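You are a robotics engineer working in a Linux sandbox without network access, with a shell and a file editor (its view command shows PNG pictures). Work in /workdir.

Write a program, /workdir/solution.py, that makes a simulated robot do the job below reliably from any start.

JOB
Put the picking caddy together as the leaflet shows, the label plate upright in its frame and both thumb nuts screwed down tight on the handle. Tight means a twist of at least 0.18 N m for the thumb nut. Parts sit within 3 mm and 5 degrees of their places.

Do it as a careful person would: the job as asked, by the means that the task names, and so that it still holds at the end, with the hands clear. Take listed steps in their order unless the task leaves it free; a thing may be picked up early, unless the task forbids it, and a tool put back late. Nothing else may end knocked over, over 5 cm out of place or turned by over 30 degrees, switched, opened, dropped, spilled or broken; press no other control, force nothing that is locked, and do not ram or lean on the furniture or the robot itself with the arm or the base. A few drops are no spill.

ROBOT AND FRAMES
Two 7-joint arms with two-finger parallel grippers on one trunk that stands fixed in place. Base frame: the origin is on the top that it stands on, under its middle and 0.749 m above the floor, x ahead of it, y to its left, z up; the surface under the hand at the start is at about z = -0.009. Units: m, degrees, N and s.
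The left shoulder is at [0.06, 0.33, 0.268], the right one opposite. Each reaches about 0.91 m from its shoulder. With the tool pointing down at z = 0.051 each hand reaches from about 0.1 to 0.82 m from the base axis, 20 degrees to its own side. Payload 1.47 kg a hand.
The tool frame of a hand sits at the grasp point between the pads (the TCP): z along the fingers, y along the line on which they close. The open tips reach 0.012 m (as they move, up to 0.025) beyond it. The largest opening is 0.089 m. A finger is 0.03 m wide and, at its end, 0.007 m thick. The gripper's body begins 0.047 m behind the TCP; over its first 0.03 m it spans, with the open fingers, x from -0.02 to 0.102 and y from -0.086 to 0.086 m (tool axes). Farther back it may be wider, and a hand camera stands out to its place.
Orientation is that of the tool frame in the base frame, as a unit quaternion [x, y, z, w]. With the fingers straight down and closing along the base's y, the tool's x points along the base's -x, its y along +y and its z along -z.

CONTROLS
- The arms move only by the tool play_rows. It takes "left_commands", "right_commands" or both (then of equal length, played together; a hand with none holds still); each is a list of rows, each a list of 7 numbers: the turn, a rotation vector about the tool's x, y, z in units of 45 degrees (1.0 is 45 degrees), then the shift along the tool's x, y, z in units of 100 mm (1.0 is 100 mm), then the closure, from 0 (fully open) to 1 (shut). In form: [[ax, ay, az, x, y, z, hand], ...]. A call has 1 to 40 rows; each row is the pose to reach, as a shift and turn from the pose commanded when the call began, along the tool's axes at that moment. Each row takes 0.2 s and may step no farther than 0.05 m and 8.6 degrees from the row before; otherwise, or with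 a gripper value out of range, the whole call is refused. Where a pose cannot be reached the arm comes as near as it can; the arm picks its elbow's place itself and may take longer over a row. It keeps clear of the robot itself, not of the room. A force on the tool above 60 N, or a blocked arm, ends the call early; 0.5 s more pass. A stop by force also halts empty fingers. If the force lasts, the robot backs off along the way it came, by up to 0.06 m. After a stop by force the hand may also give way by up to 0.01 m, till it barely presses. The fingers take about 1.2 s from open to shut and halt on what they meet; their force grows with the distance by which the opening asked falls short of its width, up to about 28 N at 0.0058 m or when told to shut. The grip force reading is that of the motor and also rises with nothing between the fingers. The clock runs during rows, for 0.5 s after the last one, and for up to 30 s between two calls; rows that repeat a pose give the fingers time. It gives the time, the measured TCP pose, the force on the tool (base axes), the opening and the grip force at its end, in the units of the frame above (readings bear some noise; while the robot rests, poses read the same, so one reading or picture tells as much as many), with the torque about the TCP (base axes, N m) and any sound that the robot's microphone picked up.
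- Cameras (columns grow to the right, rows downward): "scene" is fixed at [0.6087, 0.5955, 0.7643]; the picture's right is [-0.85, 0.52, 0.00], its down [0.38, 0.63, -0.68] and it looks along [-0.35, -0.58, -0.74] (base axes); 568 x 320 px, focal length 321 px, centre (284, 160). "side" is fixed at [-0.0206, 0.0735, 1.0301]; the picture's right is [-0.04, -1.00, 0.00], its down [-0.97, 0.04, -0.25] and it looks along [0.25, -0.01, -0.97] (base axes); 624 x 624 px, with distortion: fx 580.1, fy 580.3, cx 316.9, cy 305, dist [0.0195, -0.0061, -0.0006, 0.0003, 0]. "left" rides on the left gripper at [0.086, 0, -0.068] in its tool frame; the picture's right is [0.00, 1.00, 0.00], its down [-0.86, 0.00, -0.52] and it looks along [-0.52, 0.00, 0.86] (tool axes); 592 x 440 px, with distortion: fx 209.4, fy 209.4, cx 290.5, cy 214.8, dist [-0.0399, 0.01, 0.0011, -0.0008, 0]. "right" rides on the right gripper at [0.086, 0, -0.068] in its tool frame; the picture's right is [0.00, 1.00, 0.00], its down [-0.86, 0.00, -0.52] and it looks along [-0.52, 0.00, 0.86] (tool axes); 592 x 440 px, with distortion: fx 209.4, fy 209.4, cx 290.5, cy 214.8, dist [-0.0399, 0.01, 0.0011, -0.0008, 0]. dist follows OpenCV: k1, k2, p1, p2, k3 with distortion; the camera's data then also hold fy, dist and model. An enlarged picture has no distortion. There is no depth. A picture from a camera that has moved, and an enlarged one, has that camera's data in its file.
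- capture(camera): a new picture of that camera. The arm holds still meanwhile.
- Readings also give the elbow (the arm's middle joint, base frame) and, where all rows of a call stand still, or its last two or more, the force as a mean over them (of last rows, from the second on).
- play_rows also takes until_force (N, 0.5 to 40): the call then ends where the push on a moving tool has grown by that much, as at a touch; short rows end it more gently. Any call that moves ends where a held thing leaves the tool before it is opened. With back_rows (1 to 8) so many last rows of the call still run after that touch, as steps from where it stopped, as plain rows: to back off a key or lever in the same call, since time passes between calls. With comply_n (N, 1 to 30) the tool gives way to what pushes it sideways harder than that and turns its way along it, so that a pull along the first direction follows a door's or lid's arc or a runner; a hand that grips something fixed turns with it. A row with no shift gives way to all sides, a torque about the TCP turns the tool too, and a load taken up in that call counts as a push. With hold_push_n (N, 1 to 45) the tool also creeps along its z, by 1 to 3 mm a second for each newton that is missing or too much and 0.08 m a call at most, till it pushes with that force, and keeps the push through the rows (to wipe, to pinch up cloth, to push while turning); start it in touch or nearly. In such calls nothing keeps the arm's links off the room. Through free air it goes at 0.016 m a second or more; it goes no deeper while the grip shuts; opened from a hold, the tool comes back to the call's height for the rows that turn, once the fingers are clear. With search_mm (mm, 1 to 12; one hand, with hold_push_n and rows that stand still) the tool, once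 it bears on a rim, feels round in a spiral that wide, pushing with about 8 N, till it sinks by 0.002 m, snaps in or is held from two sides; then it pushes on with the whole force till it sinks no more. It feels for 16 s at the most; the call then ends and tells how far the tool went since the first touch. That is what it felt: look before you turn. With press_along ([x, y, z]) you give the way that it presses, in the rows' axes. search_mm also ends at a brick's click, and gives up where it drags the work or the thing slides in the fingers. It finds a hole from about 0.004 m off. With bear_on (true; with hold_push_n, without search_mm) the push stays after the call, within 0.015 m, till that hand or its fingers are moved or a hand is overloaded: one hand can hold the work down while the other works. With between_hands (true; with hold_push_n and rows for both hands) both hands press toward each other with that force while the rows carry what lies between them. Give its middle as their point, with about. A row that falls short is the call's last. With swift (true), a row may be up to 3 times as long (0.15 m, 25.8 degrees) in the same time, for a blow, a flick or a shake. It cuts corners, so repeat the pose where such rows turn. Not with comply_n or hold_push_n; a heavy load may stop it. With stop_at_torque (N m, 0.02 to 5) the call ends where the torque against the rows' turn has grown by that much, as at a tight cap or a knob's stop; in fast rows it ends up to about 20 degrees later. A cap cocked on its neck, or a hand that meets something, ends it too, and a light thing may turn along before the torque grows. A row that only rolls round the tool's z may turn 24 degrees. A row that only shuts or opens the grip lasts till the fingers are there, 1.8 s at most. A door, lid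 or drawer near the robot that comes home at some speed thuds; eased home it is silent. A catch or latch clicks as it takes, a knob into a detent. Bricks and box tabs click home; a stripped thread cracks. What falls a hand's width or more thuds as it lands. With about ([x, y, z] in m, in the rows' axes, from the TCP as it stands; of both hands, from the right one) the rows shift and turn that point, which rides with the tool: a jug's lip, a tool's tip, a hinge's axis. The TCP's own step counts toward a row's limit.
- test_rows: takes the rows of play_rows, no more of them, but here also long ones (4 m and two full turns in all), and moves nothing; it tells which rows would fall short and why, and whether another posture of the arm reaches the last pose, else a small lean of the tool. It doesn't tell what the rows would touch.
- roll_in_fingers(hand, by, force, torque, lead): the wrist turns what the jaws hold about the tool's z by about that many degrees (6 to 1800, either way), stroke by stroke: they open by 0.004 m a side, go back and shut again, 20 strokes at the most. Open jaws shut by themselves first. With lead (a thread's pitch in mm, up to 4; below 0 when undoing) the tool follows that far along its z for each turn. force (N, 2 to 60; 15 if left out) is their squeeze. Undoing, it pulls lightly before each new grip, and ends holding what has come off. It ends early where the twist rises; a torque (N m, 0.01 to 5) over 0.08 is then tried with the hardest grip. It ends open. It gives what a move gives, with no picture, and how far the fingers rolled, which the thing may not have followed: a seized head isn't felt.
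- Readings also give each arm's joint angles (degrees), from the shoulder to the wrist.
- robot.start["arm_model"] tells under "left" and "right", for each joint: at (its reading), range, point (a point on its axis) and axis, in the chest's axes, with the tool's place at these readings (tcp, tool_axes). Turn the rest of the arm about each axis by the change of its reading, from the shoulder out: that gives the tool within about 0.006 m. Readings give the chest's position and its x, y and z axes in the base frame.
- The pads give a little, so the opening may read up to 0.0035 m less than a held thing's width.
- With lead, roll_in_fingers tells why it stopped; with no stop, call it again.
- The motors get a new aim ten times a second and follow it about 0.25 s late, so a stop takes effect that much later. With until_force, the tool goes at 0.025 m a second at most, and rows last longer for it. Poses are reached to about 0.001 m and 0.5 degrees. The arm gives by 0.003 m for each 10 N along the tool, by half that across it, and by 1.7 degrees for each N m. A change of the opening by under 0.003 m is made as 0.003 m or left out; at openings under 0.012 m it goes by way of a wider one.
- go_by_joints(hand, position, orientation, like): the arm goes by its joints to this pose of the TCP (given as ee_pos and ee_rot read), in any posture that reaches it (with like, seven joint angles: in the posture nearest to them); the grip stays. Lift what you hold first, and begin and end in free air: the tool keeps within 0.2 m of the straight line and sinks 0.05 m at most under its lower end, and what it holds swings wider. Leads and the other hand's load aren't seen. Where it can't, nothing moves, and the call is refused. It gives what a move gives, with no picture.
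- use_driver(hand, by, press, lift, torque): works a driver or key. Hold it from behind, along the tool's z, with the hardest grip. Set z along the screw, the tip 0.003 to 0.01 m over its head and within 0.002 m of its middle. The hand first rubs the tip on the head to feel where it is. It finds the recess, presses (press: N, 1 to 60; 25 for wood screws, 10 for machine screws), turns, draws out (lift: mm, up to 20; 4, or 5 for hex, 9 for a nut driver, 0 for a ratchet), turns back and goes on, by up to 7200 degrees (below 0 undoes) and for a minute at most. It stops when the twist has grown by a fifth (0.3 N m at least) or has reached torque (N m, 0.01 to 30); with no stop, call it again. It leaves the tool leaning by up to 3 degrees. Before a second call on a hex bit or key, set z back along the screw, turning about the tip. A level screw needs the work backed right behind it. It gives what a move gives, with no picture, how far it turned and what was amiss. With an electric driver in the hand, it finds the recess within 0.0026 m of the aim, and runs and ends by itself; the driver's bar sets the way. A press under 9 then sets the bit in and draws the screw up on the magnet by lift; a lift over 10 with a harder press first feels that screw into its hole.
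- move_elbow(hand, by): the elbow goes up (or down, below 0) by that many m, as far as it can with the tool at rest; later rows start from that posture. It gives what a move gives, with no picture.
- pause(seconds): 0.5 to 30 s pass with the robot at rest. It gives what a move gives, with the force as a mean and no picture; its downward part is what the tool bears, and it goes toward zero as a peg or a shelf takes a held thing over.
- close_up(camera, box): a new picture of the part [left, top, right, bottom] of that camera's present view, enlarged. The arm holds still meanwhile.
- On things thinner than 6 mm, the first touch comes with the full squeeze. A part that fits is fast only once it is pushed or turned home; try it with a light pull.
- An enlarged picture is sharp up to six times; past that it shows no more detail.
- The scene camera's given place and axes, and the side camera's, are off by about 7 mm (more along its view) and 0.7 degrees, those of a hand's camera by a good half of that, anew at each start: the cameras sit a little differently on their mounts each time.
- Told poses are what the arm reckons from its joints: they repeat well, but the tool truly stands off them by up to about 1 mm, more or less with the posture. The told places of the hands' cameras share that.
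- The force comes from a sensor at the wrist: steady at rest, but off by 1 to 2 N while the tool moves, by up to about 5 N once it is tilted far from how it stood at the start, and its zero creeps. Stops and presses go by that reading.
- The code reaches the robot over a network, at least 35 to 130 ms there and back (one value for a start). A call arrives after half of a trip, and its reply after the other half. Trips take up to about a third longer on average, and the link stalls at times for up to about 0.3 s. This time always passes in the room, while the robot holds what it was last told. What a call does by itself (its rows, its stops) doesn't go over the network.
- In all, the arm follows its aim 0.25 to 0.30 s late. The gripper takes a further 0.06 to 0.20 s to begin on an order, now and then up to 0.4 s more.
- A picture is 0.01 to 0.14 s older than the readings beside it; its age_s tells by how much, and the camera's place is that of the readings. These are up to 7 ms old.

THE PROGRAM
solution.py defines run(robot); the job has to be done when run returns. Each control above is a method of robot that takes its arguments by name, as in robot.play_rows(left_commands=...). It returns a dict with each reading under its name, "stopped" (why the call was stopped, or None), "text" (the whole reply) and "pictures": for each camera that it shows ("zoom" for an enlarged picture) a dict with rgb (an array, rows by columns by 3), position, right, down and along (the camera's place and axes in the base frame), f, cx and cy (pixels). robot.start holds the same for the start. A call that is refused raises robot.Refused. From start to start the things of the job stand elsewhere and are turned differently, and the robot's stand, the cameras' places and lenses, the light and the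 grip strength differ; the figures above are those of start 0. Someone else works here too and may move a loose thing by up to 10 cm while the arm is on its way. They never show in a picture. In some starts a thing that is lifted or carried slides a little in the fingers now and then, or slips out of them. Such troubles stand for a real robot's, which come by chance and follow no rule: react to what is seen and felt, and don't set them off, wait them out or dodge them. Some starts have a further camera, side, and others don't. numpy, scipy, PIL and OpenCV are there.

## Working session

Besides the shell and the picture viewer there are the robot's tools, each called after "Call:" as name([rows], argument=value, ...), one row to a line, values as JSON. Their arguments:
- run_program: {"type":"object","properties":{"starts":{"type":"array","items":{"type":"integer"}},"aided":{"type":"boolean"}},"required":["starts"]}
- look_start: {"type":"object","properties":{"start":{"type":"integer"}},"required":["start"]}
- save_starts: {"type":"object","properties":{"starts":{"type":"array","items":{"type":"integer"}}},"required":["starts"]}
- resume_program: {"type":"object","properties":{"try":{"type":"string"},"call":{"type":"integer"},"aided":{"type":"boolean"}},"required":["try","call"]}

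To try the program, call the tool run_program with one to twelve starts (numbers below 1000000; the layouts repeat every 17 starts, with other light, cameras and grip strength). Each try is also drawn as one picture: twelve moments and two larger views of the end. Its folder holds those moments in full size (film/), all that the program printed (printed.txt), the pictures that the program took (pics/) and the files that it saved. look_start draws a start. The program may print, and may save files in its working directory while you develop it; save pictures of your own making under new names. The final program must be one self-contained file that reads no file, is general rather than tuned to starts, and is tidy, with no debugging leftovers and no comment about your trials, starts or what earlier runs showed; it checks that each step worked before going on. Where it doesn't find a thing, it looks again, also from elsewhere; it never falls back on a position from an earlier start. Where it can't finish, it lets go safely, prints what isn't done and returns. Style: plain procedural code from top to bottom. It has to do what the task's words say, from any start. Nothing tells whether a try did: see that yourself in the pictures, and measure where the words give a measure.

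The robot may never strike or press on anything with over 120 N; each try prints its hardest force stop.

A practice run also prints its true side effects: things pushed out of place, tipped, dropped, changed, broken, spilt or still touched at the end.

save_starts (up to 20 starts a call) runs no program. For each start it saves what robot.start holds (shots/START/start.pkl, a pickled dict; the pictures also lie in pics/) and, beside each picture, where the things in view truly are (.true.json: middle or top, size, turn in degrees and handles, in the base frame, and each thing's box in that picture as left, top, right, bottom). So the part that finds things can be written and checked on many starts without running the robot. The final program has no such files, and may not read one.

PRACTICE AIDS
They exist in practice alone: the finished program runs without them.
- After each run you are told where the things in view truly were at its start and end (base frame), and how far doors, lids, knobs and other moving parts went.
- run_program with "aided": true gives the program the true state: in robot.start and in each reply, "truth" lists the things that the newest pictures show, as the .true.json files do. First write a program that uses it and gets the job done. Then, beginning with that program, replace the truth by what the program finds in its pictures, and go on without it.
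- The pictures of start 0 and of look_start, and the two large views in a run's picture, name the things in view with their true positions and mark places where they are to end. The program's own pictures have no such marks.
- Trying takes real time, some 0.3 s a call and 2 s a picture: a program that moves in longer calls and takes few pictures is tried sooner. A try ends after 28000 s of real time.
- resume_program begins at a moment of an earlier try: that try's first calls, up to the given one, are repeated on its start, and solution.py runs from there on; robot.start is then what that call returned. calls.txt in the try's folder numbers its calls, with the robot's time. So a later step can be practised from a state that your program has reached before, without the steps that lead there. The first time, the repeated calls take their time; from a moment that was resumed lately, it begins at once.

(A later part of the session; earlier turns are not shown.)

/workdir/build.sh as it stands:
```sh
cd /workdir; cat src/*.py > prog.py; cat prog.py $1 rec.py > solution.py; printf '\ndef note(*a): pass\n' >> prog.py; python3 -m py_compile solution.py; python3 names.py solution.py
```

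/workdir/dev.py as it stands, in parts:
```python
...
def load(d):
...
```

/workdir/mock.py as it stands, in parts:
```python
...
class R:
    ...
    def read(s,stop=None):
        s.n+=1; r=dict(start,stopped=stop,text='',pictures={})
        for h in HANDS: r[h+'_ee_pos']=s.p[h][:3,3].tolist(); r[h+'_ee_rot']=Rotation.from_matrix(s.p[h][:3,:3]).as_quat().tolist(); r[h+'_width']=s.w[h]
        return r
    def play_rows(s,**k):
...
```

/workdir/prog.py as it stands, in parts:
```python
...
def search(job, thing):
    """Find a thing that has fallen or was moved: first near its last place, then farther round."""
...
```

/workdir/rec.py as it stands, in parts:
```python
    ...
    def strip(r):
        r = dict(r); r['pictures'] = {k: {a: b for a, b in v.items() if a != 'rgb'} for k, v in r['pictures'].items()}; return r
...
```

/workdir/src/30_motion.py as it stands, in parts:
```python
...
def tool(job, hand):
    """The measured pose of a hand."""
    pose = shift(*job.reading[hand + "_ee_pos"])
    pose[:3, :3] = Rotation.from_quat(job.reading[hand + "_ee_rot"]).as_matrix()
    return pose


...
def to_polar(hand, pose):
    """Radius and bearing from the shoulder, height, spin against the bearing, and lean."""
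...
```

Call:
run_program(starts=[25,42,33,34,35,36,37,38,39,40,41,44], aided=true)

```text
start 25: the program ran to its end; ended at 929 s after 565 calls; force stops 0; side effects: none; picture: runs/022_start25/film.png
truly, at the start (base frame, m): long partition middle [0.395, -0.21, 0.038], turned -88.0 degrees; short divider middle [0.329, 0.408, 0.036], turned 2.0 degrees; short divider middle [0.331, 0.358, 0.036], turned 2.0 degrees; short divider middle [0.333, 0.308, 0.036], turned 2.0 degrees; short divider middle [0.335, 0.258, 0.036], turned 2.0 degrees; label plate middle [0.223, 0.308, 0.029], turned -88.0 degrees; carry handle middle [0.34, -0.269, 0.031], turned -78.0 degrees; thumb nut middle [0.128, -0.211, 0.007], turned -8.0 degrees; thumb nut middle [0.053, -0.218, 0.007], turned 62.0 degrees; leaflet middle [0.507, 0.118, 0.132], turned -89.0 degrees; caddy tub middle [0.28, 0.061, 0.044], turned -88.0 degrees
truly, at the end (base frame, m): long partition middle [0.284, 0.06, 0.037], turned -87.0 degrees; short divider middle [0.243, 0.1, 0.035], turned 2.0 degrees; short divider middle [0.322, 0.104, 0.035], turned 2.0 degrees; short divider middle [0.247, 0.016, 0.035], turned 3.0 degrees; short divider middle [0.326, 0.02, 0.035], turned 3.0 degrees; label plate middle [0.202, 0.056, 0.058], turned -87.0 degrees; carry handle middle [0.285, 0.059, 0.103], turned 92.0 degrees; thumb nut middle [0.279, 0.17, 0.085], turned -10.0 degrees; thumb nut middle [0.289, -0.05, 0.085], turned 77.0 degrees
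[565] ALL DONE

start 42: the program ran to its end; ended at 940 s after 573 calls; force stops 0; side effects: none; picture: runs/022_start42/film.png
truly, at the start (base frame, m): long partition middle [0.395, -0.21, 0.038], turned -88.0 degrees; short divider middle [0.329, 0.408, 0.036], turned 2.0 degrees; short divider middle [0.331, 0.358, 0.036], turned 2.0 degrees; short divider middle [0.333, 0.308, 0.036], turned 2.0 degrees; short divider middle [0.335, 0.258, 0.036], turned 2.0 degrees; label plate middle [0.223, 0.308, 0.029], turned -88.0 degrees; carry handle middle [0.34, -0.269, 0.031], turned -78.0 degrees; thumb nut middle [0.128, -0.211, 0.007], turned -8.0 degrees; thumb nut middle [0.053, -0.218, 0.007], turned 62.0 degrees; leaflet middle [0.507, 0.118, 0.132], turned -89.0 degrees; caddy tub middle [0.28, 0.061, 0.044], turned -88.0 degrees
truly, at the end (base frame, m): long partition middle [0.283, 0.059, 0.037], turned -87.0 degrees; short divider middle [0.242, 0.1, 0.035], turned 2.0 degrees; short divider middle [0.321, 0.103, 0.035], turned 3.0 degrees; short divider middle [0.246, 0.016, 0.035], turned 3.0 degrees; short divider middle [0.325, 0.02, 0.035], turned 3.0 degrees; label plate middle [0.2, 0.056, 0.058], turned -87.0 degrees; carry handle middle [0.283, 0.06, 0.103], turned 93.0 degrees; thumb nut middle [0.278, 0.17, 0.085], turned -9.0 degrees; thumb nut middle [0.288, -0.05, 0.085], turned 78.0 degrees
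[573] ALL DONE

start 33: the program ran to its end; ended at 826 s after 421 calls; force stops 0; side effects: none; picture: runs/022_start33/film.png
truly, at the start (base frame, m): long partition middle [0.424, -0.238, 0.033], turned -85.0 degrees; short divider middle [0.326, 0.375, 0.032], turned 5.0 degrees; short divider middle [0.331, 0.325, 0.032], turned 5.0 degrees; short divider middle [0.336, 0.276, 0.032], turned 5.0 degrees; short divider middle [0.34, 0.226, 0.032], turned 5.0 degrees; label plate middle [0.226, 0.27, 0.025], turned -85.0 degrees; carry handle middle [0.383, -0.253, 0.027], turned -86.0 degrees; thumb nut middle [0.128, -0.033, 0.003], turned -149.0 degrees; thumb nut middle [0.312, -0.224, 0.003], turned -121.0 degrees; caddy tub middle [0.295, 0.026, 0.04], turned -85.0 degrees; leaflet middle [0.615, 0.003, 0.127], turned -96.0 degrees
truly, at the end (base frame, m): long partition middle [0.299, 0.026, 0.032], turned -84.0 degrees; short divider middle [0.255, 0.064, 0.031], turned 6.0 degrees; short divider middle [0.334, 0.071, 0.031], turned 5.0 degrees; short divider middle [0.263, -0.02, 0.031], turned 6.0 degrees; short divider middle [0.342, -0.012, 0.031], turned 5.0 degrees; label plate middle [0.216, 0.019, 0.054], turned -85.0 degrees; carry handle middle [0.298, 0.025, 0.099], turned -84.0 degrees; thumb nut middle [0.288, 0.136, 0.081], turned 85.0 degrees; thumb nut middle [0.309, -0.083, 0.081], turned -141.0 degrees
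[421] ALL DONE

start 34: the program ran to its end; ended at 862 s after 429 calls; force stops 0; side effects: none; picture: runs/022_start34/film.png
truly, at the start (base frame, m): long partition middle [0.381, -0.175, 0.029], turned -87.0 degrees; short divider middle [0.314, 0.443, 0.028], turned 3.0 degrees; short divider middle [0.316, 0.393, 0.028], turned 3.0 degrees; short divider middle [0.318, 0.343, 0.028], turned 3.0 degrees; short divider middle [0.32, 0.293, 0.028], turned 3.0 degrees; label plate middle [0.208, 0.343, 0.021], turned -87.0 degrees; carry handle middle [0.149, -0.164, 0.023], turned -161.0 degrees; thumb nut middle [0.281, -0.274, -0.001], turned -33.0 degrees; thumb nut middle [0.516, -0.151, -0.001], turned -4.0 degrees; leaflet middle [0.565, 0.199, 0.123], turned -72.0 degrees; caddy tub middle [0.265, 0.095, 0.036], turned -87.0 degrees
truly, at the end (base frame, m): long partition middle [0.27, 0.095, 0.028], turned -87.0 degrees; short divider middle [0.229, 0.135, 0.027], turned 3.0 degrees; short divider middle [0.308, 0.139, 0.027], turned 3.0 degrees; short divider middle [0.233, 0.051, 0.027], turned 3.0 degrees; short divider middle [0.312, 0.055, 0.027], turned 3.0 degrees; label plate middle [0.187, 0.091, 0.05], turned 93.0 degrees; carry handle middle [0.27, 0.095, 0.095], turned 93.0 degrees; thumb nut middle [0.275, -0.015, 0.077], turned -53.0 degrees; thumb nut middle [0.265, 0.205, 0.077], turned 39.0 degrees
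[429] ALL DONE

start 35: the program ran to its end; ended at 957 s after 602 calls; force stops 0; side effects: none; picture: runs/022_start35/film.png
truly, at the start (base frame, m): long partition middle [0.375, -0.181, 0.029], turned -89.0 degrees; short divider middle [0.321, 0.438, 0.028], turned 1.0 degrees; short divider middle [0.322, 0.388, 0.028], turned 1.0 degrees; short divider middle [0.323, 0.338, 0.028], turned 1.0 degrees; short divider middle [0.324, 0.288, 0.028], turned 1.0 degrees; label plate middle [0.213, 0.34, 0.021], turned -89.0 degrees; carry handle middle [0.27, -0.206, 0.023], turned -83.0 degrees; thumb nut middle [0.13, 0.018, -0.001], turned 30.0 degrees; thumb nut middle [0.095, -0.193, -0.001], turned 72.0 degrees; leaflet middle [0.5, 0.15, 0.123], turned -89.0 degrees; caddy tub middle [0.265, 0.091, 0.036], turned -89.0 degrees
truly, at the end (base frame, m): long partition middle [0.268, 0.091, 0.028], turned -89.0 degrees; short divider middle [0.228, 0.132, 0.027], turned 1.0 degrees; short divider middle [0.307, 0.134, 0.027], turned 2.0 degrees; short divider middle [0.23, 0.048, 0.027], turned 2.0 degrees; short divider middle [0.308, 0.051, 0.027], turned 1.0 degrees; label plate middle [0.186, 0.09, 0.05], turned 91.0 degrees; carry handle middle [0.268, 0.091, 0.094], turned -89.0 degrees; thumb nut middle [0.265, 0.201, 0.076], turned 31.0 degrees; thumb nut middle [0.271, -0.019, 0.076], turned 80.0 degrees
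[602] ALL DONE

start 36: the program ran to its end; ended at 960 s after 499 calls; force stops 0; side effects: none; picture: runs/022_start36/film.png
truly, at the start (base frame, m): long partition middle [0.406, 0.0, 0.029], turned -96.0 degrees; short divider middle [0.431, 0.621, 0.028], turned -6.0 degrees; short divider middle [0.425, 0.571, 0.028], turned -6.0 degrees; short divider middle [0.42, 0.522, 0.028], turned -6.0 degrees; short divider middle [0.415, 0.472, 0.028], turned -6.0 degrees; label plate middle [0.311, 0.538, 0.021], turned -96.0 degrees; carry handle middle [0.195, -0.114, 0.023], turned 21.0 degrees; thumb nut middle [0.488, 0.043, -0.001], turned 23.0 degrees; thumb nut middle [0.583, 0.007, -0.001], turned -76.0 degrees; caddy tub middle [0.331, 0.285, 0.036], turned -96.0 degrees; leaflet middle [0.614, 0.359, 0.124], turned -98.0 degrees
truly, at the end (base frame, m): long partition middle [0.335, 0.283, 0.028], turned -95.0 degrees; short divider middle [0.299, 0.329, 0.027], turned -6.0 degrees; short divider middle [0.378, 0.322, 0.027], turned -5.0 degrees; short divider middle [0.291, 0.245, 0.027], turned -6.0 degrees; short divider middle [0.37, 0.238, 0.027], turned -5.0 degrees; label plate middle [0.253, 0.291, 0.05], turned 85.0 degrees; carry handle middle [0.335, 0.283, 0.095], turned -95.0 degrees; thumb nut middle [0.345, 0.393, 0.077], turned 70.0 degrees; thumb nut middle [0.325, 0.174, 0.077], turned -66.0 degrees
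[499] ALL DONE

start 37: the program ran to its end; ended at 855 s after 499 calls; force stops 0; side effects: none; picture: runs/022_start37/film.png
truly, at the start (base frame, m): long partition middle [0.372, -0.123, 0.031], turned -93.0 degrees; short divider middle [0.364, 0.498, 0.03], turned -3.0 degrees; short divider middle [0.361, 0.448, 0.03], turned -3.0 degrees; short divider middle [0.359, 0.398, 0.03], turned -3.0 degrees; short divider middle [0.356, 0.348, 0.03], turned -3.0 degrees; label plate middle [0.249, 0.409, 0.023], turned -93.0 degrees; carry handle middle [0.192, -0.012, 0.025], turned 170.0 degrees; thumb nut middle [0.423, 0.195, 0.001], turned 19.0 degrees; thumb nut middle [0.127, -0.205, 0.001], turned -101.0 degrees; leaflet middle [0.599, 0.186, 0.125], turned -106.0 degrees; caddy tub middle [0.283, 0.157, 0.038], turned -93.0 degrees
truly, at the end (base frame, m): long partition middle [0.287, 0.157, 0.03], turned -92.0 degrees; short divider middle [0.249, 0.201, 0.029], turned -2.0 degrees; short divider middle [0.328, 0.197, 0.029], turned -2.0 degrees; short divider middle [0.246, 0.116, 0.029], turned -3.0 degrees; short divider middle [0.325, 0.113, 0.029], turned -2.0 degrees; label plate middle [0.204, 0.16, 0.052], turned 88.0 degrees; carry handle middle [0.286, 0.158, 0.097], turned 88.0 degrees; thumb nut middle [0.291, 0.267, 0.079], turned -16.0 degrees; thumb nut middle [0.282, 0.047, 0.079], turned 165.0 degrees
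[499] ALL DONE

start 38: the program ran to its end; ended at 966 s after 464 calls; force stops 0; side effects: none; picture: runs/022_start38/film.png
truly, at the start (base frame, m): long partition middle [0.333, -0.226, 0.033], turned -96.0 degrees; short divider middle [0.358, 0.395, 0.031], turned -6.0 degrees; short divider middle [0.353, 0.345, 0.031], turned -6.0 degrees; short divider middle [0.348, 0.296, 0.031], turned -6.0 degrees; short divider middle [0.342, 0.246, 0.031], turned -6.0 degrees; label plate middle [0.239, 0.312, 0.024], turned -96.0 degrees; carry handle middle [0.043, -0.174, 0.026], turned 170.0 degrees; thumb nut middle [0.13, 0.114, 0.002], turned 0.0 degrees; thumb nut middle [0.398, -0.196, 0.002], turned 155.0 degrees; leaflet middle [0.593, -0.036, 0.127], turned -89.0 degrees; caddy tub middle [0.259, 0.059, 0.039], turned -96.0 degrees
truly, at the end (base frame, m): long partition middle [0.264, 0.058, 0.032], turned -96.0 degrees; short divider middle [0.229, 0.104, 0.03], turned -6.0 degrees; short divider middle [0.307, 0.096, 0.03], turned -5.0 degrees; short divider middle [0.221, 0.02, 0.03], turned -6.0 degrees; short divider middle [0.299, 0.012, 0.03], turned 175.0 degrees; label plate middle [0.181, 0.066, 0.053], turned -96.0 degrees; carry handle middle [0.263, 0.059, 0.098], turned -96.0 degrees; thumb nut middle [0.275, 0.168, 0.08], turned -60.0 degrees; thumb nut middle [0.252, -0.051, 0.08], turned 162.0 degrees
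[464] ALL DONE

start 39: the program ran to its end; ended at 893 s after 460 calls; force stops 0; side effects: none; picture: runs/022_start39/film.png
truly, at the start (base frame, m): long partition middle [0.404, -0.186, 0.034], turned -87.0 degrees; short divider middle [0.334, 0.432, 0.033], turned 3.0 degrees; short divider middle [0.337, 0.382, 0.033], turned 3.0 degrees; short divider middle [0.339, 0.332, 0.033], turned 3.0 degrees; short divider middle [0.342, 0.282, 0.033], turned 3.0 degrees; label plate middle [0.229, 0.332, 0.026], turned -87.0 degrees; carry handle middle [0.308, -0.246, 0.028], turned -72.0 degrees; thumb nut middle [0.099, -0.229, 0.004], turned 19.0 degrees; thumb nut middle [0.145, -0.082, 0.004], turned 146.0 degrees; leaflet middle [0.609, 0.068, 0.128], turned -71.0 degrees; caddy tub middle [0.287, 0.084, 0.041], turned -87.0 degrees
truly, at the end (base frame, m): long partition middle [0.291, 0.084, 0.033], turned -87.0 degrees; short divider middle [0.249, 0.124, 0.032], turned 3.0 degrees; short divider middle [0.328, 0.129, 0.032], turned 3.0 degrees; short divider middle [0.255, 0.04, 0.032], turned 3.0 degrees; short divider middle [0.333, 0.045, 0.032], turned 4.0 degrees; label plate middle [0.209, 0.08, 0.055], turned -87.0 degrees; carry handle middle [0.292, 0.085, 0.1], turned -87.0 degrees; thumb nut middle [0.297, -0.025, 0.082], turned -9.0 degrees; thumb nut middle [0.285, 0.194, 0.082], turned 111.0 degrees
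[460] ALL DONE

start 40: the program ran to its end; ended at 1376 s after 783 calls; force stops 0; side effects: none; picture: runs/022_start40/film.png
truly, at the start (base frame, m): long partition middle [0.353, -0.503, 0.029], turned -90.0 degrees; short divider middle [0.313, 0.117, 0.028], turned 0.0 degrees; short divider middle [0.313, 0.067, 0.028], turned 0.0 degrees; short divider middle [0.313, 0.017, 0.028], turned 0.0 degrees; short divider middle [0.313, -0.033, 0.028], turned 0.0 degrees; label plate middle [0.203, 0.022, 0.021], turned -90.0 degrees; carry handle middle [0.046, -0.544, 0.023], turned -128.0 degrees; thumb nut middle [0.394, -0.233, -0.001], turned 80.0 degrees; thumb nut middle [0.262, -0.474, -0.001], turned 30.0 degrees; leaflet middle [0.57, -0.165, 0.123], turned -77.0 degrees; caddy tub middle [0.249, -0.228, 0.036], turned -90.0 degrees
truly, at the end (base frame, m): long partition middle [0.254, -0.227, 0.028], turned -90.0 degrees; short divider middle [0.214, -0.186, 0.027], turned 1.0 degrees; short divider middle [0.293, -0.185, 0.027], turned -180.0 degrees; short divider middle [0.215, -0.27, 0.027], turned 1.0 degrees; short divider middle [0.294, -0.269, 0.027], turned 0.0 degrees; label plate middle [0.171, -0.228, 0.05], turned -89.0 degrees; carry handle middle [0.253, -0.228, 0.095], turned 90.0 degrees; thumb nut middle [0.252, -0.118, 0.077], turned 121.0 degrees; thumb nut middle [0.254, -0.338, 0.077], turned 83.0 degrees
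[783] ALL DONE

start 41: the program ran to its end; ended at 1371 s after 750 calls; force stops 0; side effects: none; picture: runs/022_start41/film.png
truly, at the start (base frame, m): long partition middle [0.352, -0.106, 0.034], turned -94.0 degrees; short divider middle [0.357, 0.515, 0.033], turned -4.0 degrees; short divider middle [0.353, 0.465, 0.033], turned -4.0 degrees; short divider middle [0.35, 0.415, 0.033], turned -4.0 degrees; short divider middle [0.346, 0.365, 0.033], turned -4.0 degrees; label plate middle [0.24, 0.428, 0.026], turned -94.0 degrees; carry handle middle [0.165, -0.21, 0.028], turned 150.0 degrees; thumb nut middle [0.316, -0.013, 0.004], turned -92.0 degrees; thumb nut middle [0.146, -0.038, 0.004], turned -170.0 degrees; leaflet middle [0.572, 0.146, 0.128], turned -98.0 degrees; caddy tub middle [0.268, 0.176, 0.041], turned -94.0 degrees
truly, at the end (base frame, m): long partition middle [0.273, 0.175, 0.033], turned -94.0 degrees; short divider middle [0.237, 0.219, 0.032], turned -4.0 degrees; short divider middle [0.316, 0.214, 0.032], turned -4.0 degrees; short divider middle [0.231, 0.135, 0.032], turned -4.0 degrees; short divider middle [0.31, 0.13, 0.032], turned -4.0 degrees; label plate middle [0.191, 0.18, 0.055], turned 86.0 degrees; carry handle middle [0.273, 0.175, 0.1], turned 86.0 degrees; thumb nut middle [0.281, 0.285, 0.082], turned -151.0 degrees; thumb nut middle [0.265, 0.065, 0.082], turned -153.0 degrees
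[750] ALL DONE

start 44: the program ran to its end; ended at 847 s after 417 calls; force stops 0; side effects: none; picture: runs/022_start44/film.png
truly, at the start (base frame, m): long partition middle [0.405, -0.28, 0.029], turned -85.0 degrees; short divider middle [0.316, 0.335, 0.027], turned 5.0 degrees; short divider middle [0.32, 0.285, 0.027], turned 5.0 degrees; short divider middle [0.324, 0.235, 0.027], turned 5.0 degrees; short divider middle [0.328, 0.185, 0.027], turned 5.0 degrees; label plate middle [0.214, 0.231, 0.02], turned -85.0 degrees; carry handle middle [0.324, -0.322, 0.022], turned -101.0 degrees; thumb nut middle [0.545, -0.263, -0.002], turned -137.0 degrees; thumb nut middle [0.204, -0.372, -0.002], turned -158.0 degrees; leaflet middle [0.562, 0.021, 0.123], turned -90.0 degrees; caddy tub middle [0.28, -0.014, 0.035], turned -85.0 degrees
truly, at the end (base frame, m): long partition middle [0.284, -0.014, 0.028], turned -85.0 degrees; short divider middle [0.241, 0.024, 0.026], turned 5.0 degrees; short divider middle [0.32, 0.031, 0.026], turned 5.0 degrees; short divider middle [0.249, -0.06, 0.026], turned 5.0 degrees; short divider middle [0.327, -0.053, 0.026], turned 5.0 degrees; label plate middle [0.203, -0.021, 0.049], turned -85.0 degrees; carry handle middle [0.284, -0.015, 0.094], turned -85.0 degrees; thumb nut middle [0.275, 0.095, 0.076], turned -95.0 degrees; thumb nut middle [0.293, -0.124, 0.076], turned -137.0 degrees
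[417] ALL DONE
```

```bash
cd /workdir && python3 tb.py 022
```

```text
== 022_start25 done 9 calls 565
  part: 70@Rseat0 H?0.19/0.94 DONE
== 022_start33 done 9 calls 421
== 022_start34 done 9 calls 429
== 022_start35 done 9 calls 602
  nut: 486@Rseat1f 517@Rseat0 539@Rseat1 560@Rseat2 581@Rseat2 DONE
== 022_start36 done 9 calls 499
  divi: 173@Lseat0 SLIPsv=(0.41,0.54,0.01)t90/0.70 215@Lhand18p 238@Rseat5f DONE
== 022_start37 done 9 calls 499
== 022_start38 done 9 calls 464
  hand: 316@Rseat7 H?0.23/0.91 DONE
== 022_start39 done 9 calls 460
== 022_start40 done 9 calls 783
  part: 68@Rseat0 SLIPsv=(0.42,-0.47,-0.00)t90/0.72 112@Rhand14p 140@Lseat0 DONE
  divi: 250@Lseat0 SLIPsv=(0.42,-0.11,-0.01)t90/0.74 292@Lhand18p 314@Rseat5f DONE
  nut: 459@Rseat2 SLIPsv=(0.41,-0.48,-0.00)t180/0.69 501@Rtable22 523@Rtable20 543@Rtable20 563@Rtable20 583@Rtable20 604@Rtable14 nut?0.56/0.36 <the arm fell short> 638@Rseat2 669@Rseat3 DONE
== 022_start41 done 9 calls 750
  hand: 315@Rseat4 SLIPsv=(0.20,-0.14,0.02)t0/0.55 364@Lseat0 DONE
  nut: 402@Lseat1 SLIPsv=(0.25,0.00,0.00)t1/0.58 444@Lseat0 474@Lseat0 DONE
  nut: 497@Lseat1 SLIPsv=(0.44,-0.00,0.00)t179/0.60 539@NUDGEsv=(0.44,0.02,0.00)t180/0.61 575@Ltable32 599@Rtable21 619@Rtable19 648@Rtable19 <the arm fell short> 666@Rtable19 689@Rseat1 726@Rseat2 DONE
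== 022_start42 done 9 calls 573
== 022_start44 done 9 calls 417
```

```bash
cd /workdir && f(){ awk -v a=$2 -v b=$3 '{n=substr($1,2)+0} n>=a&&n<=b' runs/$1/log.txt | sed 's/  */ /g; s/fingers rolled//; s/the commanded pose is now the measured one//' | cut -c1-${4:-170}; }; f 022_start35 500 602 | grep -v plan; echo; f 021_start43 740 810 | grep "roll\|spy"; echo; f 022_start40 501 640
```

```text
[502] refit tub 3 [0.5 0.3 0. ] [0. 0. 0.] 0.58 0.92
[503] refit nut held 1 [ 0. -0.1 -0.6] [-0. -0. 0.] 0.62 0.78
[504] spy hover [ 1.1 -0.1 -1.4] tilt 0 in tub [ 0.2 111. 124.8]
[505] down [ 0.2 -0.2 11. ] [0.6, 0.4, 0.7] [-0.07, 0.1, 0.0]
[506] feel [-3.2 0.8 5. ] [1.4, 0.9, 0.9]
[513] refit nut 2 [-3.2 0.9 4.9] [ 0. 0. -0.4] 0.64 0.85
[514] spy in [ 1.1 -0.2 -1. ] tilt 0 in tub [ -1.8 109. 91.8]
[524] refit nut 2 [-0. 0. -0.1] [-0. 0. -0.1] 0.61 0.76
[526] gripped 0.0264 [2.1, -0.2, 0.1] [ 0.1 -0.3 -0.2]
[527] roll [': 1050.0', 'strokes: 7']
[528] roll [': 558.0', 'strokes: 6', 'stopped: the twist at the wrist rose to the torque asked for']
[535] refit nut 2 [-2.9 1.4 0.2] [ 0. 0. 10.1] 0.63 0.74
[536] spy in [ 0.3 1.2 -1.5] tilt 0 in tub [ -1.8 109. 87.8]
[546] refit nut 2 [ 0.1 -0.4 -0.5] [-0. 0. -0.1] 0.63 0.75
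[548] gripped 0.0264 [1.6, 0.3, -0.2] [ 0.4 -0.1 -0.2]
[549] roll [': 545.0', 'strokes: 6', 'stopped: the twist at the wrist rose to the torque asked for']
[556] refit nut 2 [-2.9 -0.6 -1.2] [-0. -0. -5.4] 0.63 0.75
[557] spy in [ 1. 0.7 -1. ] tilt 0 in tub [ -1.8 110. 85.8]
[567] refit nut 2 [0.1 0.1 0.2] [-0. -0. -0.2] 0.63 0.76
[569] gripped 0.0264 [1.2, 2.3, -0.2] [ 0.4 -0.3 -0. ]
[570] roll [': 1.0', 'strokes: 2', 'stopped: the twist at the wrist rose to the torque asked for']
[577] refit nut 2 [ 0.8 -3. -1.1] [ 0. -0. -11.7] 0.65 0.76
[578] spy in [ 0.5 1.1 -0.9] tilt 0 in tub [ -1.8 109. 85.8]
[588] refit nut 2 [ 0. -0.5 -0.2] [-0. 0. -0.3] 0.61 0.77
[590] gripped 0.0264 [0.6, 1.9, -0.3] [ 0.6 -0.1 0.5]
[591] roll [': 0.0', 'strokes: 2', 'stopped: the twist at the wrist rose to the torque asked for']
[598] refit nut 2 [ 1. -2.8 -1. ] [ 0. -0. -14.8] 0.59 0.76
[599] spy in [ 0.4 0.8 -0.8] tilt 0 in tub [ -1.8 109. 85.8]
[599] DONE nut
[602] ALL DONE

[743] spy in [-0. 0.3 0.3] tilt 0 in tub [ -2.6 110.1 91.9]
[756] roll [': 1050.0', 'strokes: 7']
[757] roll [': 900.0', 'strokes: 6']
[758] roll [': 229.0', 'strokes: 4', 'stopped: the twist at the wrist rose to the torque asked for']
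[766] spy in [-0.4 -0.8 1.4] tilt 0 in tub [ -3.5 109. 85.9]
[779] roll [': 1.0', 'strokes: 2', 'stopped: the twist at the wrist rose to the torque asked for']
[787] spy in [-0.2 -0. 0.6] tilt 0 in tub [ -3.5 109. 85.9]
[800] roll [': 1.0', 'strokes: 2', 'stopped: the twist at the wrist rose to the torque asked for']
[808] spy in [ 0.8 -0.4 0.9] tilt 0 in tub [ -3.5 109. 85.9]

[501] plan nut right table22.5 [ 0.37 -24.53 0.02 222.42 15.85 -49.79] [ 0.37 -0.67 0.02 135.67 26.87 26.87] 1 0.027 [-2. 5. -3.]
[509] refit nut 2 [1. 1.1 0.5] [-0. 0. -0.3] 0.41 0.97
[511] gripped 0.0264 [0.1, 0.1, 0.3] [ 0.2 -0.3 -0.4]
[517] down [ 0.5 -0.6 -0.8] [0.5, 0.1, 1.4] [-0.11, 0.04, 0.04]
[523] plan nut right table20.0 [ 0.36 1.75 0.02 133.25 0. 0. ] [ 0.36 1.6 0.02 178.4 -0. 0. ] 1 0.027 [-1. 2. 9.]
[531] refit nut 2 [ 0.9 -1. -1. ] [ 0.6 0.1 -0.8] 0.42 0.69
[533] gripped 0.0264 [0.6, -0.1, 0.9] [ 0.1 -0.6 0. ]
[538] down [ 0.6 -1. -0.6] [0.5, -0.1, 1.2] [0.02, 0.06, 0.0]
[543] plan nut right table20.0 [ 0.36 1.6 0.02 178.4 -0. 0. ] [ 0.36 1.44 0.02 223.56 -0. 0. ] 1 0.027 [-1. 2. 9.]
[551] refit nut 2 [ 0.7 -0.4 -1. ] [ 0.5 0.2 -0.6] 0.39 0.75
[553] gripped 0.0264 [0.4, 0.3, 0.7] [-0.1 -0.2 0.4]
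[558] down [ 1. -0.7 -0.2] [0.1, 0.5, 1.6] [-0.07, 0.02, -0.01]
[563] plan nut right table20.0 [ 0.36 1.44 0.02 223.56 -0. 0. ] [ 0.36 1.75 0.02 133.25 0. 0. ] 1 0.027 [-1. 2. 9.]
[571] refit nut 2 [ 0.8 -0.6 -0.8] [-0.3 0.5 -0.8] 0.42 0.7
[573] gripped 0.0264 [0.5, -0.1, 1.0] [-0.5 0.1 0.4]
[578] down [ 0.3 -0.7 -0. ] [0.9, -0.3, 1.0] [0.03, 0.09, -0.01]
[583] plan nut right table20.1 [ 0.36 1.75 0.02 133.25 0. 0. ] [ 0.36 1.38 0.02 268.62 -0. -0. ] 1 0.027 [-1. 2. 9.]
[591] refit nut 2 [ 0. -0.2 -1.4] [ 0.4 -0.1 -0.6] 0.39 0.7
[593] gripped 0.0264 [0.5, 0.4, 1.7] [-0.2 -0.1 -0. ]
[598] down [ 1.7 -4. 0.5] [-0.4, -0.7, 3.0] [0.0, 0.07, 0.0]
[604] plan nut right table14.6 [ 0.36 -1.7 0.02 91.7 38. -0. ] [ 0.53 49.51 0.02 152.99 19.9 -48.04] 1 0.027 [-2. 5. 19.]
[612] refit nut 2 [ 0. 0. -1.1] [-0.8 0.2 0.1] 0.56 0.36
[614] gripped 0.0264 [0.9, 0.1, 1.6] [0.3 0.5 0.3]
[620] play 9.9 0.1 [-0.2, 0.1, 0.4] 0.0264 []
[620] down [ 0.4 -0.1 4.9] [-0.2, 0.1, 0.4] [-0.08, 0.05, -0.06]
[622] play 30.0 0.0 [-0.1, 0.1, 0.4] 0.0355 []
[622] SETBACK nut the arm fell short
[638] plan nut right seat2.8 [ 0.55 48.73 0.02 198.75 0.09 -0.03] [ 0.19 -2.98 0.1 160.84 -0. 0. ] 3 0.027 [ 0. 0. 16.]
```

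```bash
cd /workdir && python3 - <<'EOF'
from dev import *
_,log=load('runs/022_start35')
for n in (526,527,528,548,549,570):
    r=log[n-1][2]; print(n,r['clock'],r['right_ee_pos'],r['right_force'],r['right_ft_torque'],r['right_joint angles'][-1],r['right_width'],round(to_polar('right',tool(SimpleNamespace(reading=r),'right'))[3]))
print([l for l in log[527][2]['text'].split('\n') if not l.startswith(('left','right','chest'))])
import re,collections
T=[]
for f in glob.glob('runs/0[12]*/log.txt'):
    tot=0; z0=None
    for l in open(f):
        if 'roll [' in l: tot+=float(re.search(r'rolled: ([-\d.]+)',l).group(1))
        elif 'spy in' in l:
            z=float(l.split()[-1].strip(']') or l.split()[-2])
            if tot: T.append((round(z,1),round(tot),z0,f[5:-8])); tot=0
            z0=z
print(len(T),sorted(T)[-8:],sorted(T,key=lambda t:t[1])[:22])
EOF
```

```text
526 697.0 [0.2642, 0.2002, 0.1008] [2.1, -0.2, 0.1] [-0.06, 0.09, -0.05] 17.4 0.0264 180
527 762.0 [0.2651, 0.2002, 0.0953] [0.8, 0.0, -0.2] [-0.01, 0.12, -0.02] 151.7 0.0403 29
528 818.9 [0.2642, 0.2015, 0.0933] [0.8, 0.4, -0.6] [-0.07, 0.13, -0.02] 0.5 0.0391 191
548 835.0 [0.2638, 0.2001, 0.0957] [1.6, 0.3, -0.2] [-0.11, 0.18, -0.04] 2.1 0.0264 189
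549 884.3 [0.2638, 0.2011, 0.0932] [0.7, 0.1, -0.2] [-0.02, 0.1, -0.01] 14.6 0.0403 176
570 912.5 [0.264, 0.2006, 0.0949] [0.9, 0.7, -0.4] [-0.11, 0.14, -0.01] 20.9 0.0409 169
['clock: 818.9', 'fingers rolled: 558.0', 'strokes: 6', 'stopped: the twist at the wrist rose to the torque asked for']
85 [(87.8, 1608, 91.8, '022_start35'), (91.6, 2145, 91.6, '014_start0'), (92.0, 2160, 92.0, '014_start13'), (92.1, 2153, 92.1, '014_start6'), (92.4, 2177, 92.4, '014_start14'), (92.9, 2167, 92.9, '014_start8'), (93.1, 2146, 93.1, '014_start16'), (93.3, 2156, 93.3, '014_start15')] [(85.9, 1, 85.9, '021_start43'), (85.9, 1, 85.9, '021_start43'), (85.8, 1, 85.8, '022_start35'), (85.8, 545, 87.8, '022_start35'), (85.6, 910, 87.6, '022_start40'), (87.6, 1252, 91.6, '022_start40'), (87.8, 1608, 91.8, '022_start35'), (86.5, 2124, 92.5, '022_start34'), (86.5, 2134, 92.5, '020_start20'), (84.9, 2135, 90.9, '020_start9'), (85.4, 2137, 91.4, '020_start30'), (85.3, 2138, 91.3, '019_start2'), (91.6, 2145, 91.6, '014_start0'), (86.3, 2146, 92.3, '022_start41'), (84.2, 2146, 90.2, '017_start18'), (86.2, 2146, 92.2, '022_start39'), (93.1, 2146, 93.1, '014_start16'), (86.1, 2147, 92.1, '022_start36'), (86.5, 2147, 92.5, '022_start34'), (84.6, 2152, 90.6, '016_start18'), (86.3, 2152, 92.3, '022_start41'), (85.8, 2152, 91.8, '022_start35')]
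```

```bash
cd /workdir && python3 - <<'EOF'
from dev import *
import re
for d in sorted(glob.glob('runs/022*'))[:9]:
    _,log=load(d); table=float(re.search(r'table ([-\d.]+)',open(d+'/log.txt').read()).group(1)); prev=None; s=d[9:]
    for name,a,r in log:
        if name=='roll_in_fingers':
            h=a['hand']
            if prev[0]!=name: s+=' | %.1f'%((prev[1][h+'_ee_pos'][2]-table)*1e3-24.9)
            s+=' %d:%.1f(%.0fN)'%(r['fingers rolled'],(r[h+'_ee_pos'][2]-table)*1e3-24.9,r[h+'_force'][2])
        if isinstance(r,dict) and name in('play_rows','roll_in_fingers'): prev=(name,r)
    print(s)
EOF
```

```text
start25 | 87.2 1080:83.7(-0N) 940:80.9(-0N) 147:80.9(-0N) | 88.1 1060:85.0(-0N) 900:82.0(-1N) 220:82.0(-0N)
start33 | 88.1 1080:84.4(1N) 950:79.9(2N) 145:79.1(1N) | 88.7 1070:85.8(2N) 900:84.6(2N) 183:83.6(2N)
start34 | 86.9 1040:84.6(-0N) 900:81.5(-0N) 207:81.2(-0N) | 87.1 1080:83.0(-0N) 910:81.7(-0N) 134:81.4(-0N)
start35 | 85.4 1070:83.0(-0N) 900:81.3(0N) 182:80.9(-0N) | 85.7 1050:80.2(-0N) 558:78.2(-1N) | 80.6 545:78.1(-0N) | 80.0 1:79.8(-0N) | 82.1 0:81.9(-0N)
start36 | 87.5 1060:83.5(-0N) 900:81.5(0N) 221:80.7(0N) | 88.7 1080:85.3(-0N) 920:81.6(-0N) 147:81.7(-0N)
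start37 | 87.8 1040:84.6(0N) 890:82.2(-0N) 231:81.1(-0N) | 86.9 1050:83.6(-0N) 900:80.2(-0N) 205:79.4(-0N)
start38 | 87.9 1080:87.1(0N) 930:85.2(0N) 145:84.7(0N) | 87.7 1070:85.7(-0N) 900:82.8(0N) 197:81.5(0N)
start39 | 86.7 1080:83.7(0N) 940:81.1(0N) 126:80.6(-0N) | 87.1 1060:83.8(0N) 409:82.9(0N) 702:79.9(0N)
start40 | 88.1 1080:87.7(1N) 1030:85.5(1N) 55:85.9(1N) | 86.5 1080:83.0(1N) 172:82.7(1N) | 83.3 890:82.7(1N) 20:82.6(1N)
```

```bash
cd /workdir && grep -n roll runs/022_start33/calls.txt | cut -c1-80; grep -n roll runs/022_start44/calls.txt | cut -c1-60; cat > solution.py <<'EOF'
import numpy as np
def run(robot):
    r = robot.start
    h = min(("left", "right"), key=lambda h: r[h + "_ee_pos"][2])
    def go(a, g=1, n=1):
        return robot.play_rows(**{h + "_commands": [[0, 0, a / 45, 0, 0, 0, g]] * n})
    z0 = go(0, 0.55, 3)[h + "_ft_torque"][2]
    r = go(0, 1, 5)
    print("zero", z0, r[h + "_ft_torque"], r[h + "_grip_force"])
    print("fwd", [go(1, n=2)[h + "_ft_torque"][2] for _ in range(3)])
    print("back", [go(-1, n=2)[h + "_ft_torque"][2] for _ in range(30)])
    print("back", [go(-5, n=2)[h + "_ft_torque"][2] for _ in range(6)])
    print("fwd", [go(3, n=2)[h + "_ft_torque"][2] for _ in range(26)])
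EOF
```

```text
354:354 493.6 s roll_in_fingers
355:355 556.4 s roll_in_fingers
356:356 582.2 s roll_in_fingers
409:409 715.3 s roll_in_fingers
410:410 778.4 s roll_in_fingers
411:411 811.7 s roll_in_fingers
351:351 505.5 s roll_in_fingers
352:352 569.7 s roll_in_fingers
353:353 594.9 s roll_in_fingers
405:405 734.6 s roll_in_fingers
406:406 798.2 s roll_in_fingers
407:407 832.7 s roll_in_fingers
```

Call:
resume_program(try="022_start33", call=356, aided=true)

```text
start 33: the program ran to its end; ended at 648 s after 67 calls; force stops 0; side effects: caddy nut2 is still touched; picture: runs/023_start33/film.png
truly, at the start (base frame, m): long partition middle [0.424, -0.238, 0.033], turned -85.0 degrees; short divider middle [0.326, 0.375, 0.032], turned 5.0 degrees; short divider middle [0.331, 0.325, 0.032], turned 5.0 degrees; short divider middle [0.336, 0.276, 0.032], turned 5.0 degrees; short divider middle [0.34, 0.226, 0.032], turned 5.0 degrees; label plate middle [0.226, 0.27, 0.025], turned -85.0 degrees; carry handle middle [0.383, -0.253, 0.027], turned -86.0 degrees; thumb nut middle [0.128, -0.033, 0.003], turned -149.0 degrees; thumb nut middle [0.312, -0.224, 0.003], turned -121.0 degrees; caddy tub middle [0.295, 0.026, 0.04], turned -85.0 degrees; leaflet middle [0.615, 0.003, 0.127], turned -96.0 degrees
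truly, at the end (base frame, m): long partition middle [0.299, 0.025, 0.032], turned -85.0 degrees; short divider middle [0.255, 0.064, 0.031], turned 5.0 degrees; short divider middle [0.335, 0.07, 0.031], turned 5.0 degrees; short divider middle [0.263, -0.02, 0.031], turned 5.0 degrees; short divider middle [0.342, -0.013, 0.031], turned 5.0 degrees; label plate middle [0.216, 0.019, 0.054], turned -85.0 degrees; carry handle middle [0.299, 0.026, 0.099], turned -86.0 degrees; thumb nut middle [0.128, -0.033, 0.003], turned -149.0 degrees; thumb nut middle [0.308, -0.084, 0.081], turned -158.0 degrees; caddy tub middle [0.295, 0.025, 0.04], turned -85.0 degrees; leaflet middle [0.615, 0.003, 0.127], turned -96.0 degrees
zero 0.0 [-0.13, 0.11, 0.03] 28.3
fwd [0.15, 0.25, 0.33]
back [-0.08, -0.27, -0.07, -0.31, -0.2, -0.26, -0.25, -0.1, -0.24, -0.1, 0.0, -0.08, -0.07, -0.02, -0.02, -0.08, -0.09, -0.1, -0.12, -0.09, -0.02, -0.08, 0.08, 0.06, -0.04, -0.03, -0.03, 0.05, 0.0, -0.03]
back [-0.03, 0.01, -0.03, -0.01, 0.01, -0.03]
fwd [0.03, -0.01, 0.01, 0.0, 0.03, 0.04, 0.02, 0.02, 0.01, 0.01, 0.02, 0.06, 0.07, 0.01, 0.04, 0.09, 0.1, 0.19, 0.16, 0.34, 0.36, 0.29, 0.35, 0.41, 0.59, 0.63]
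```

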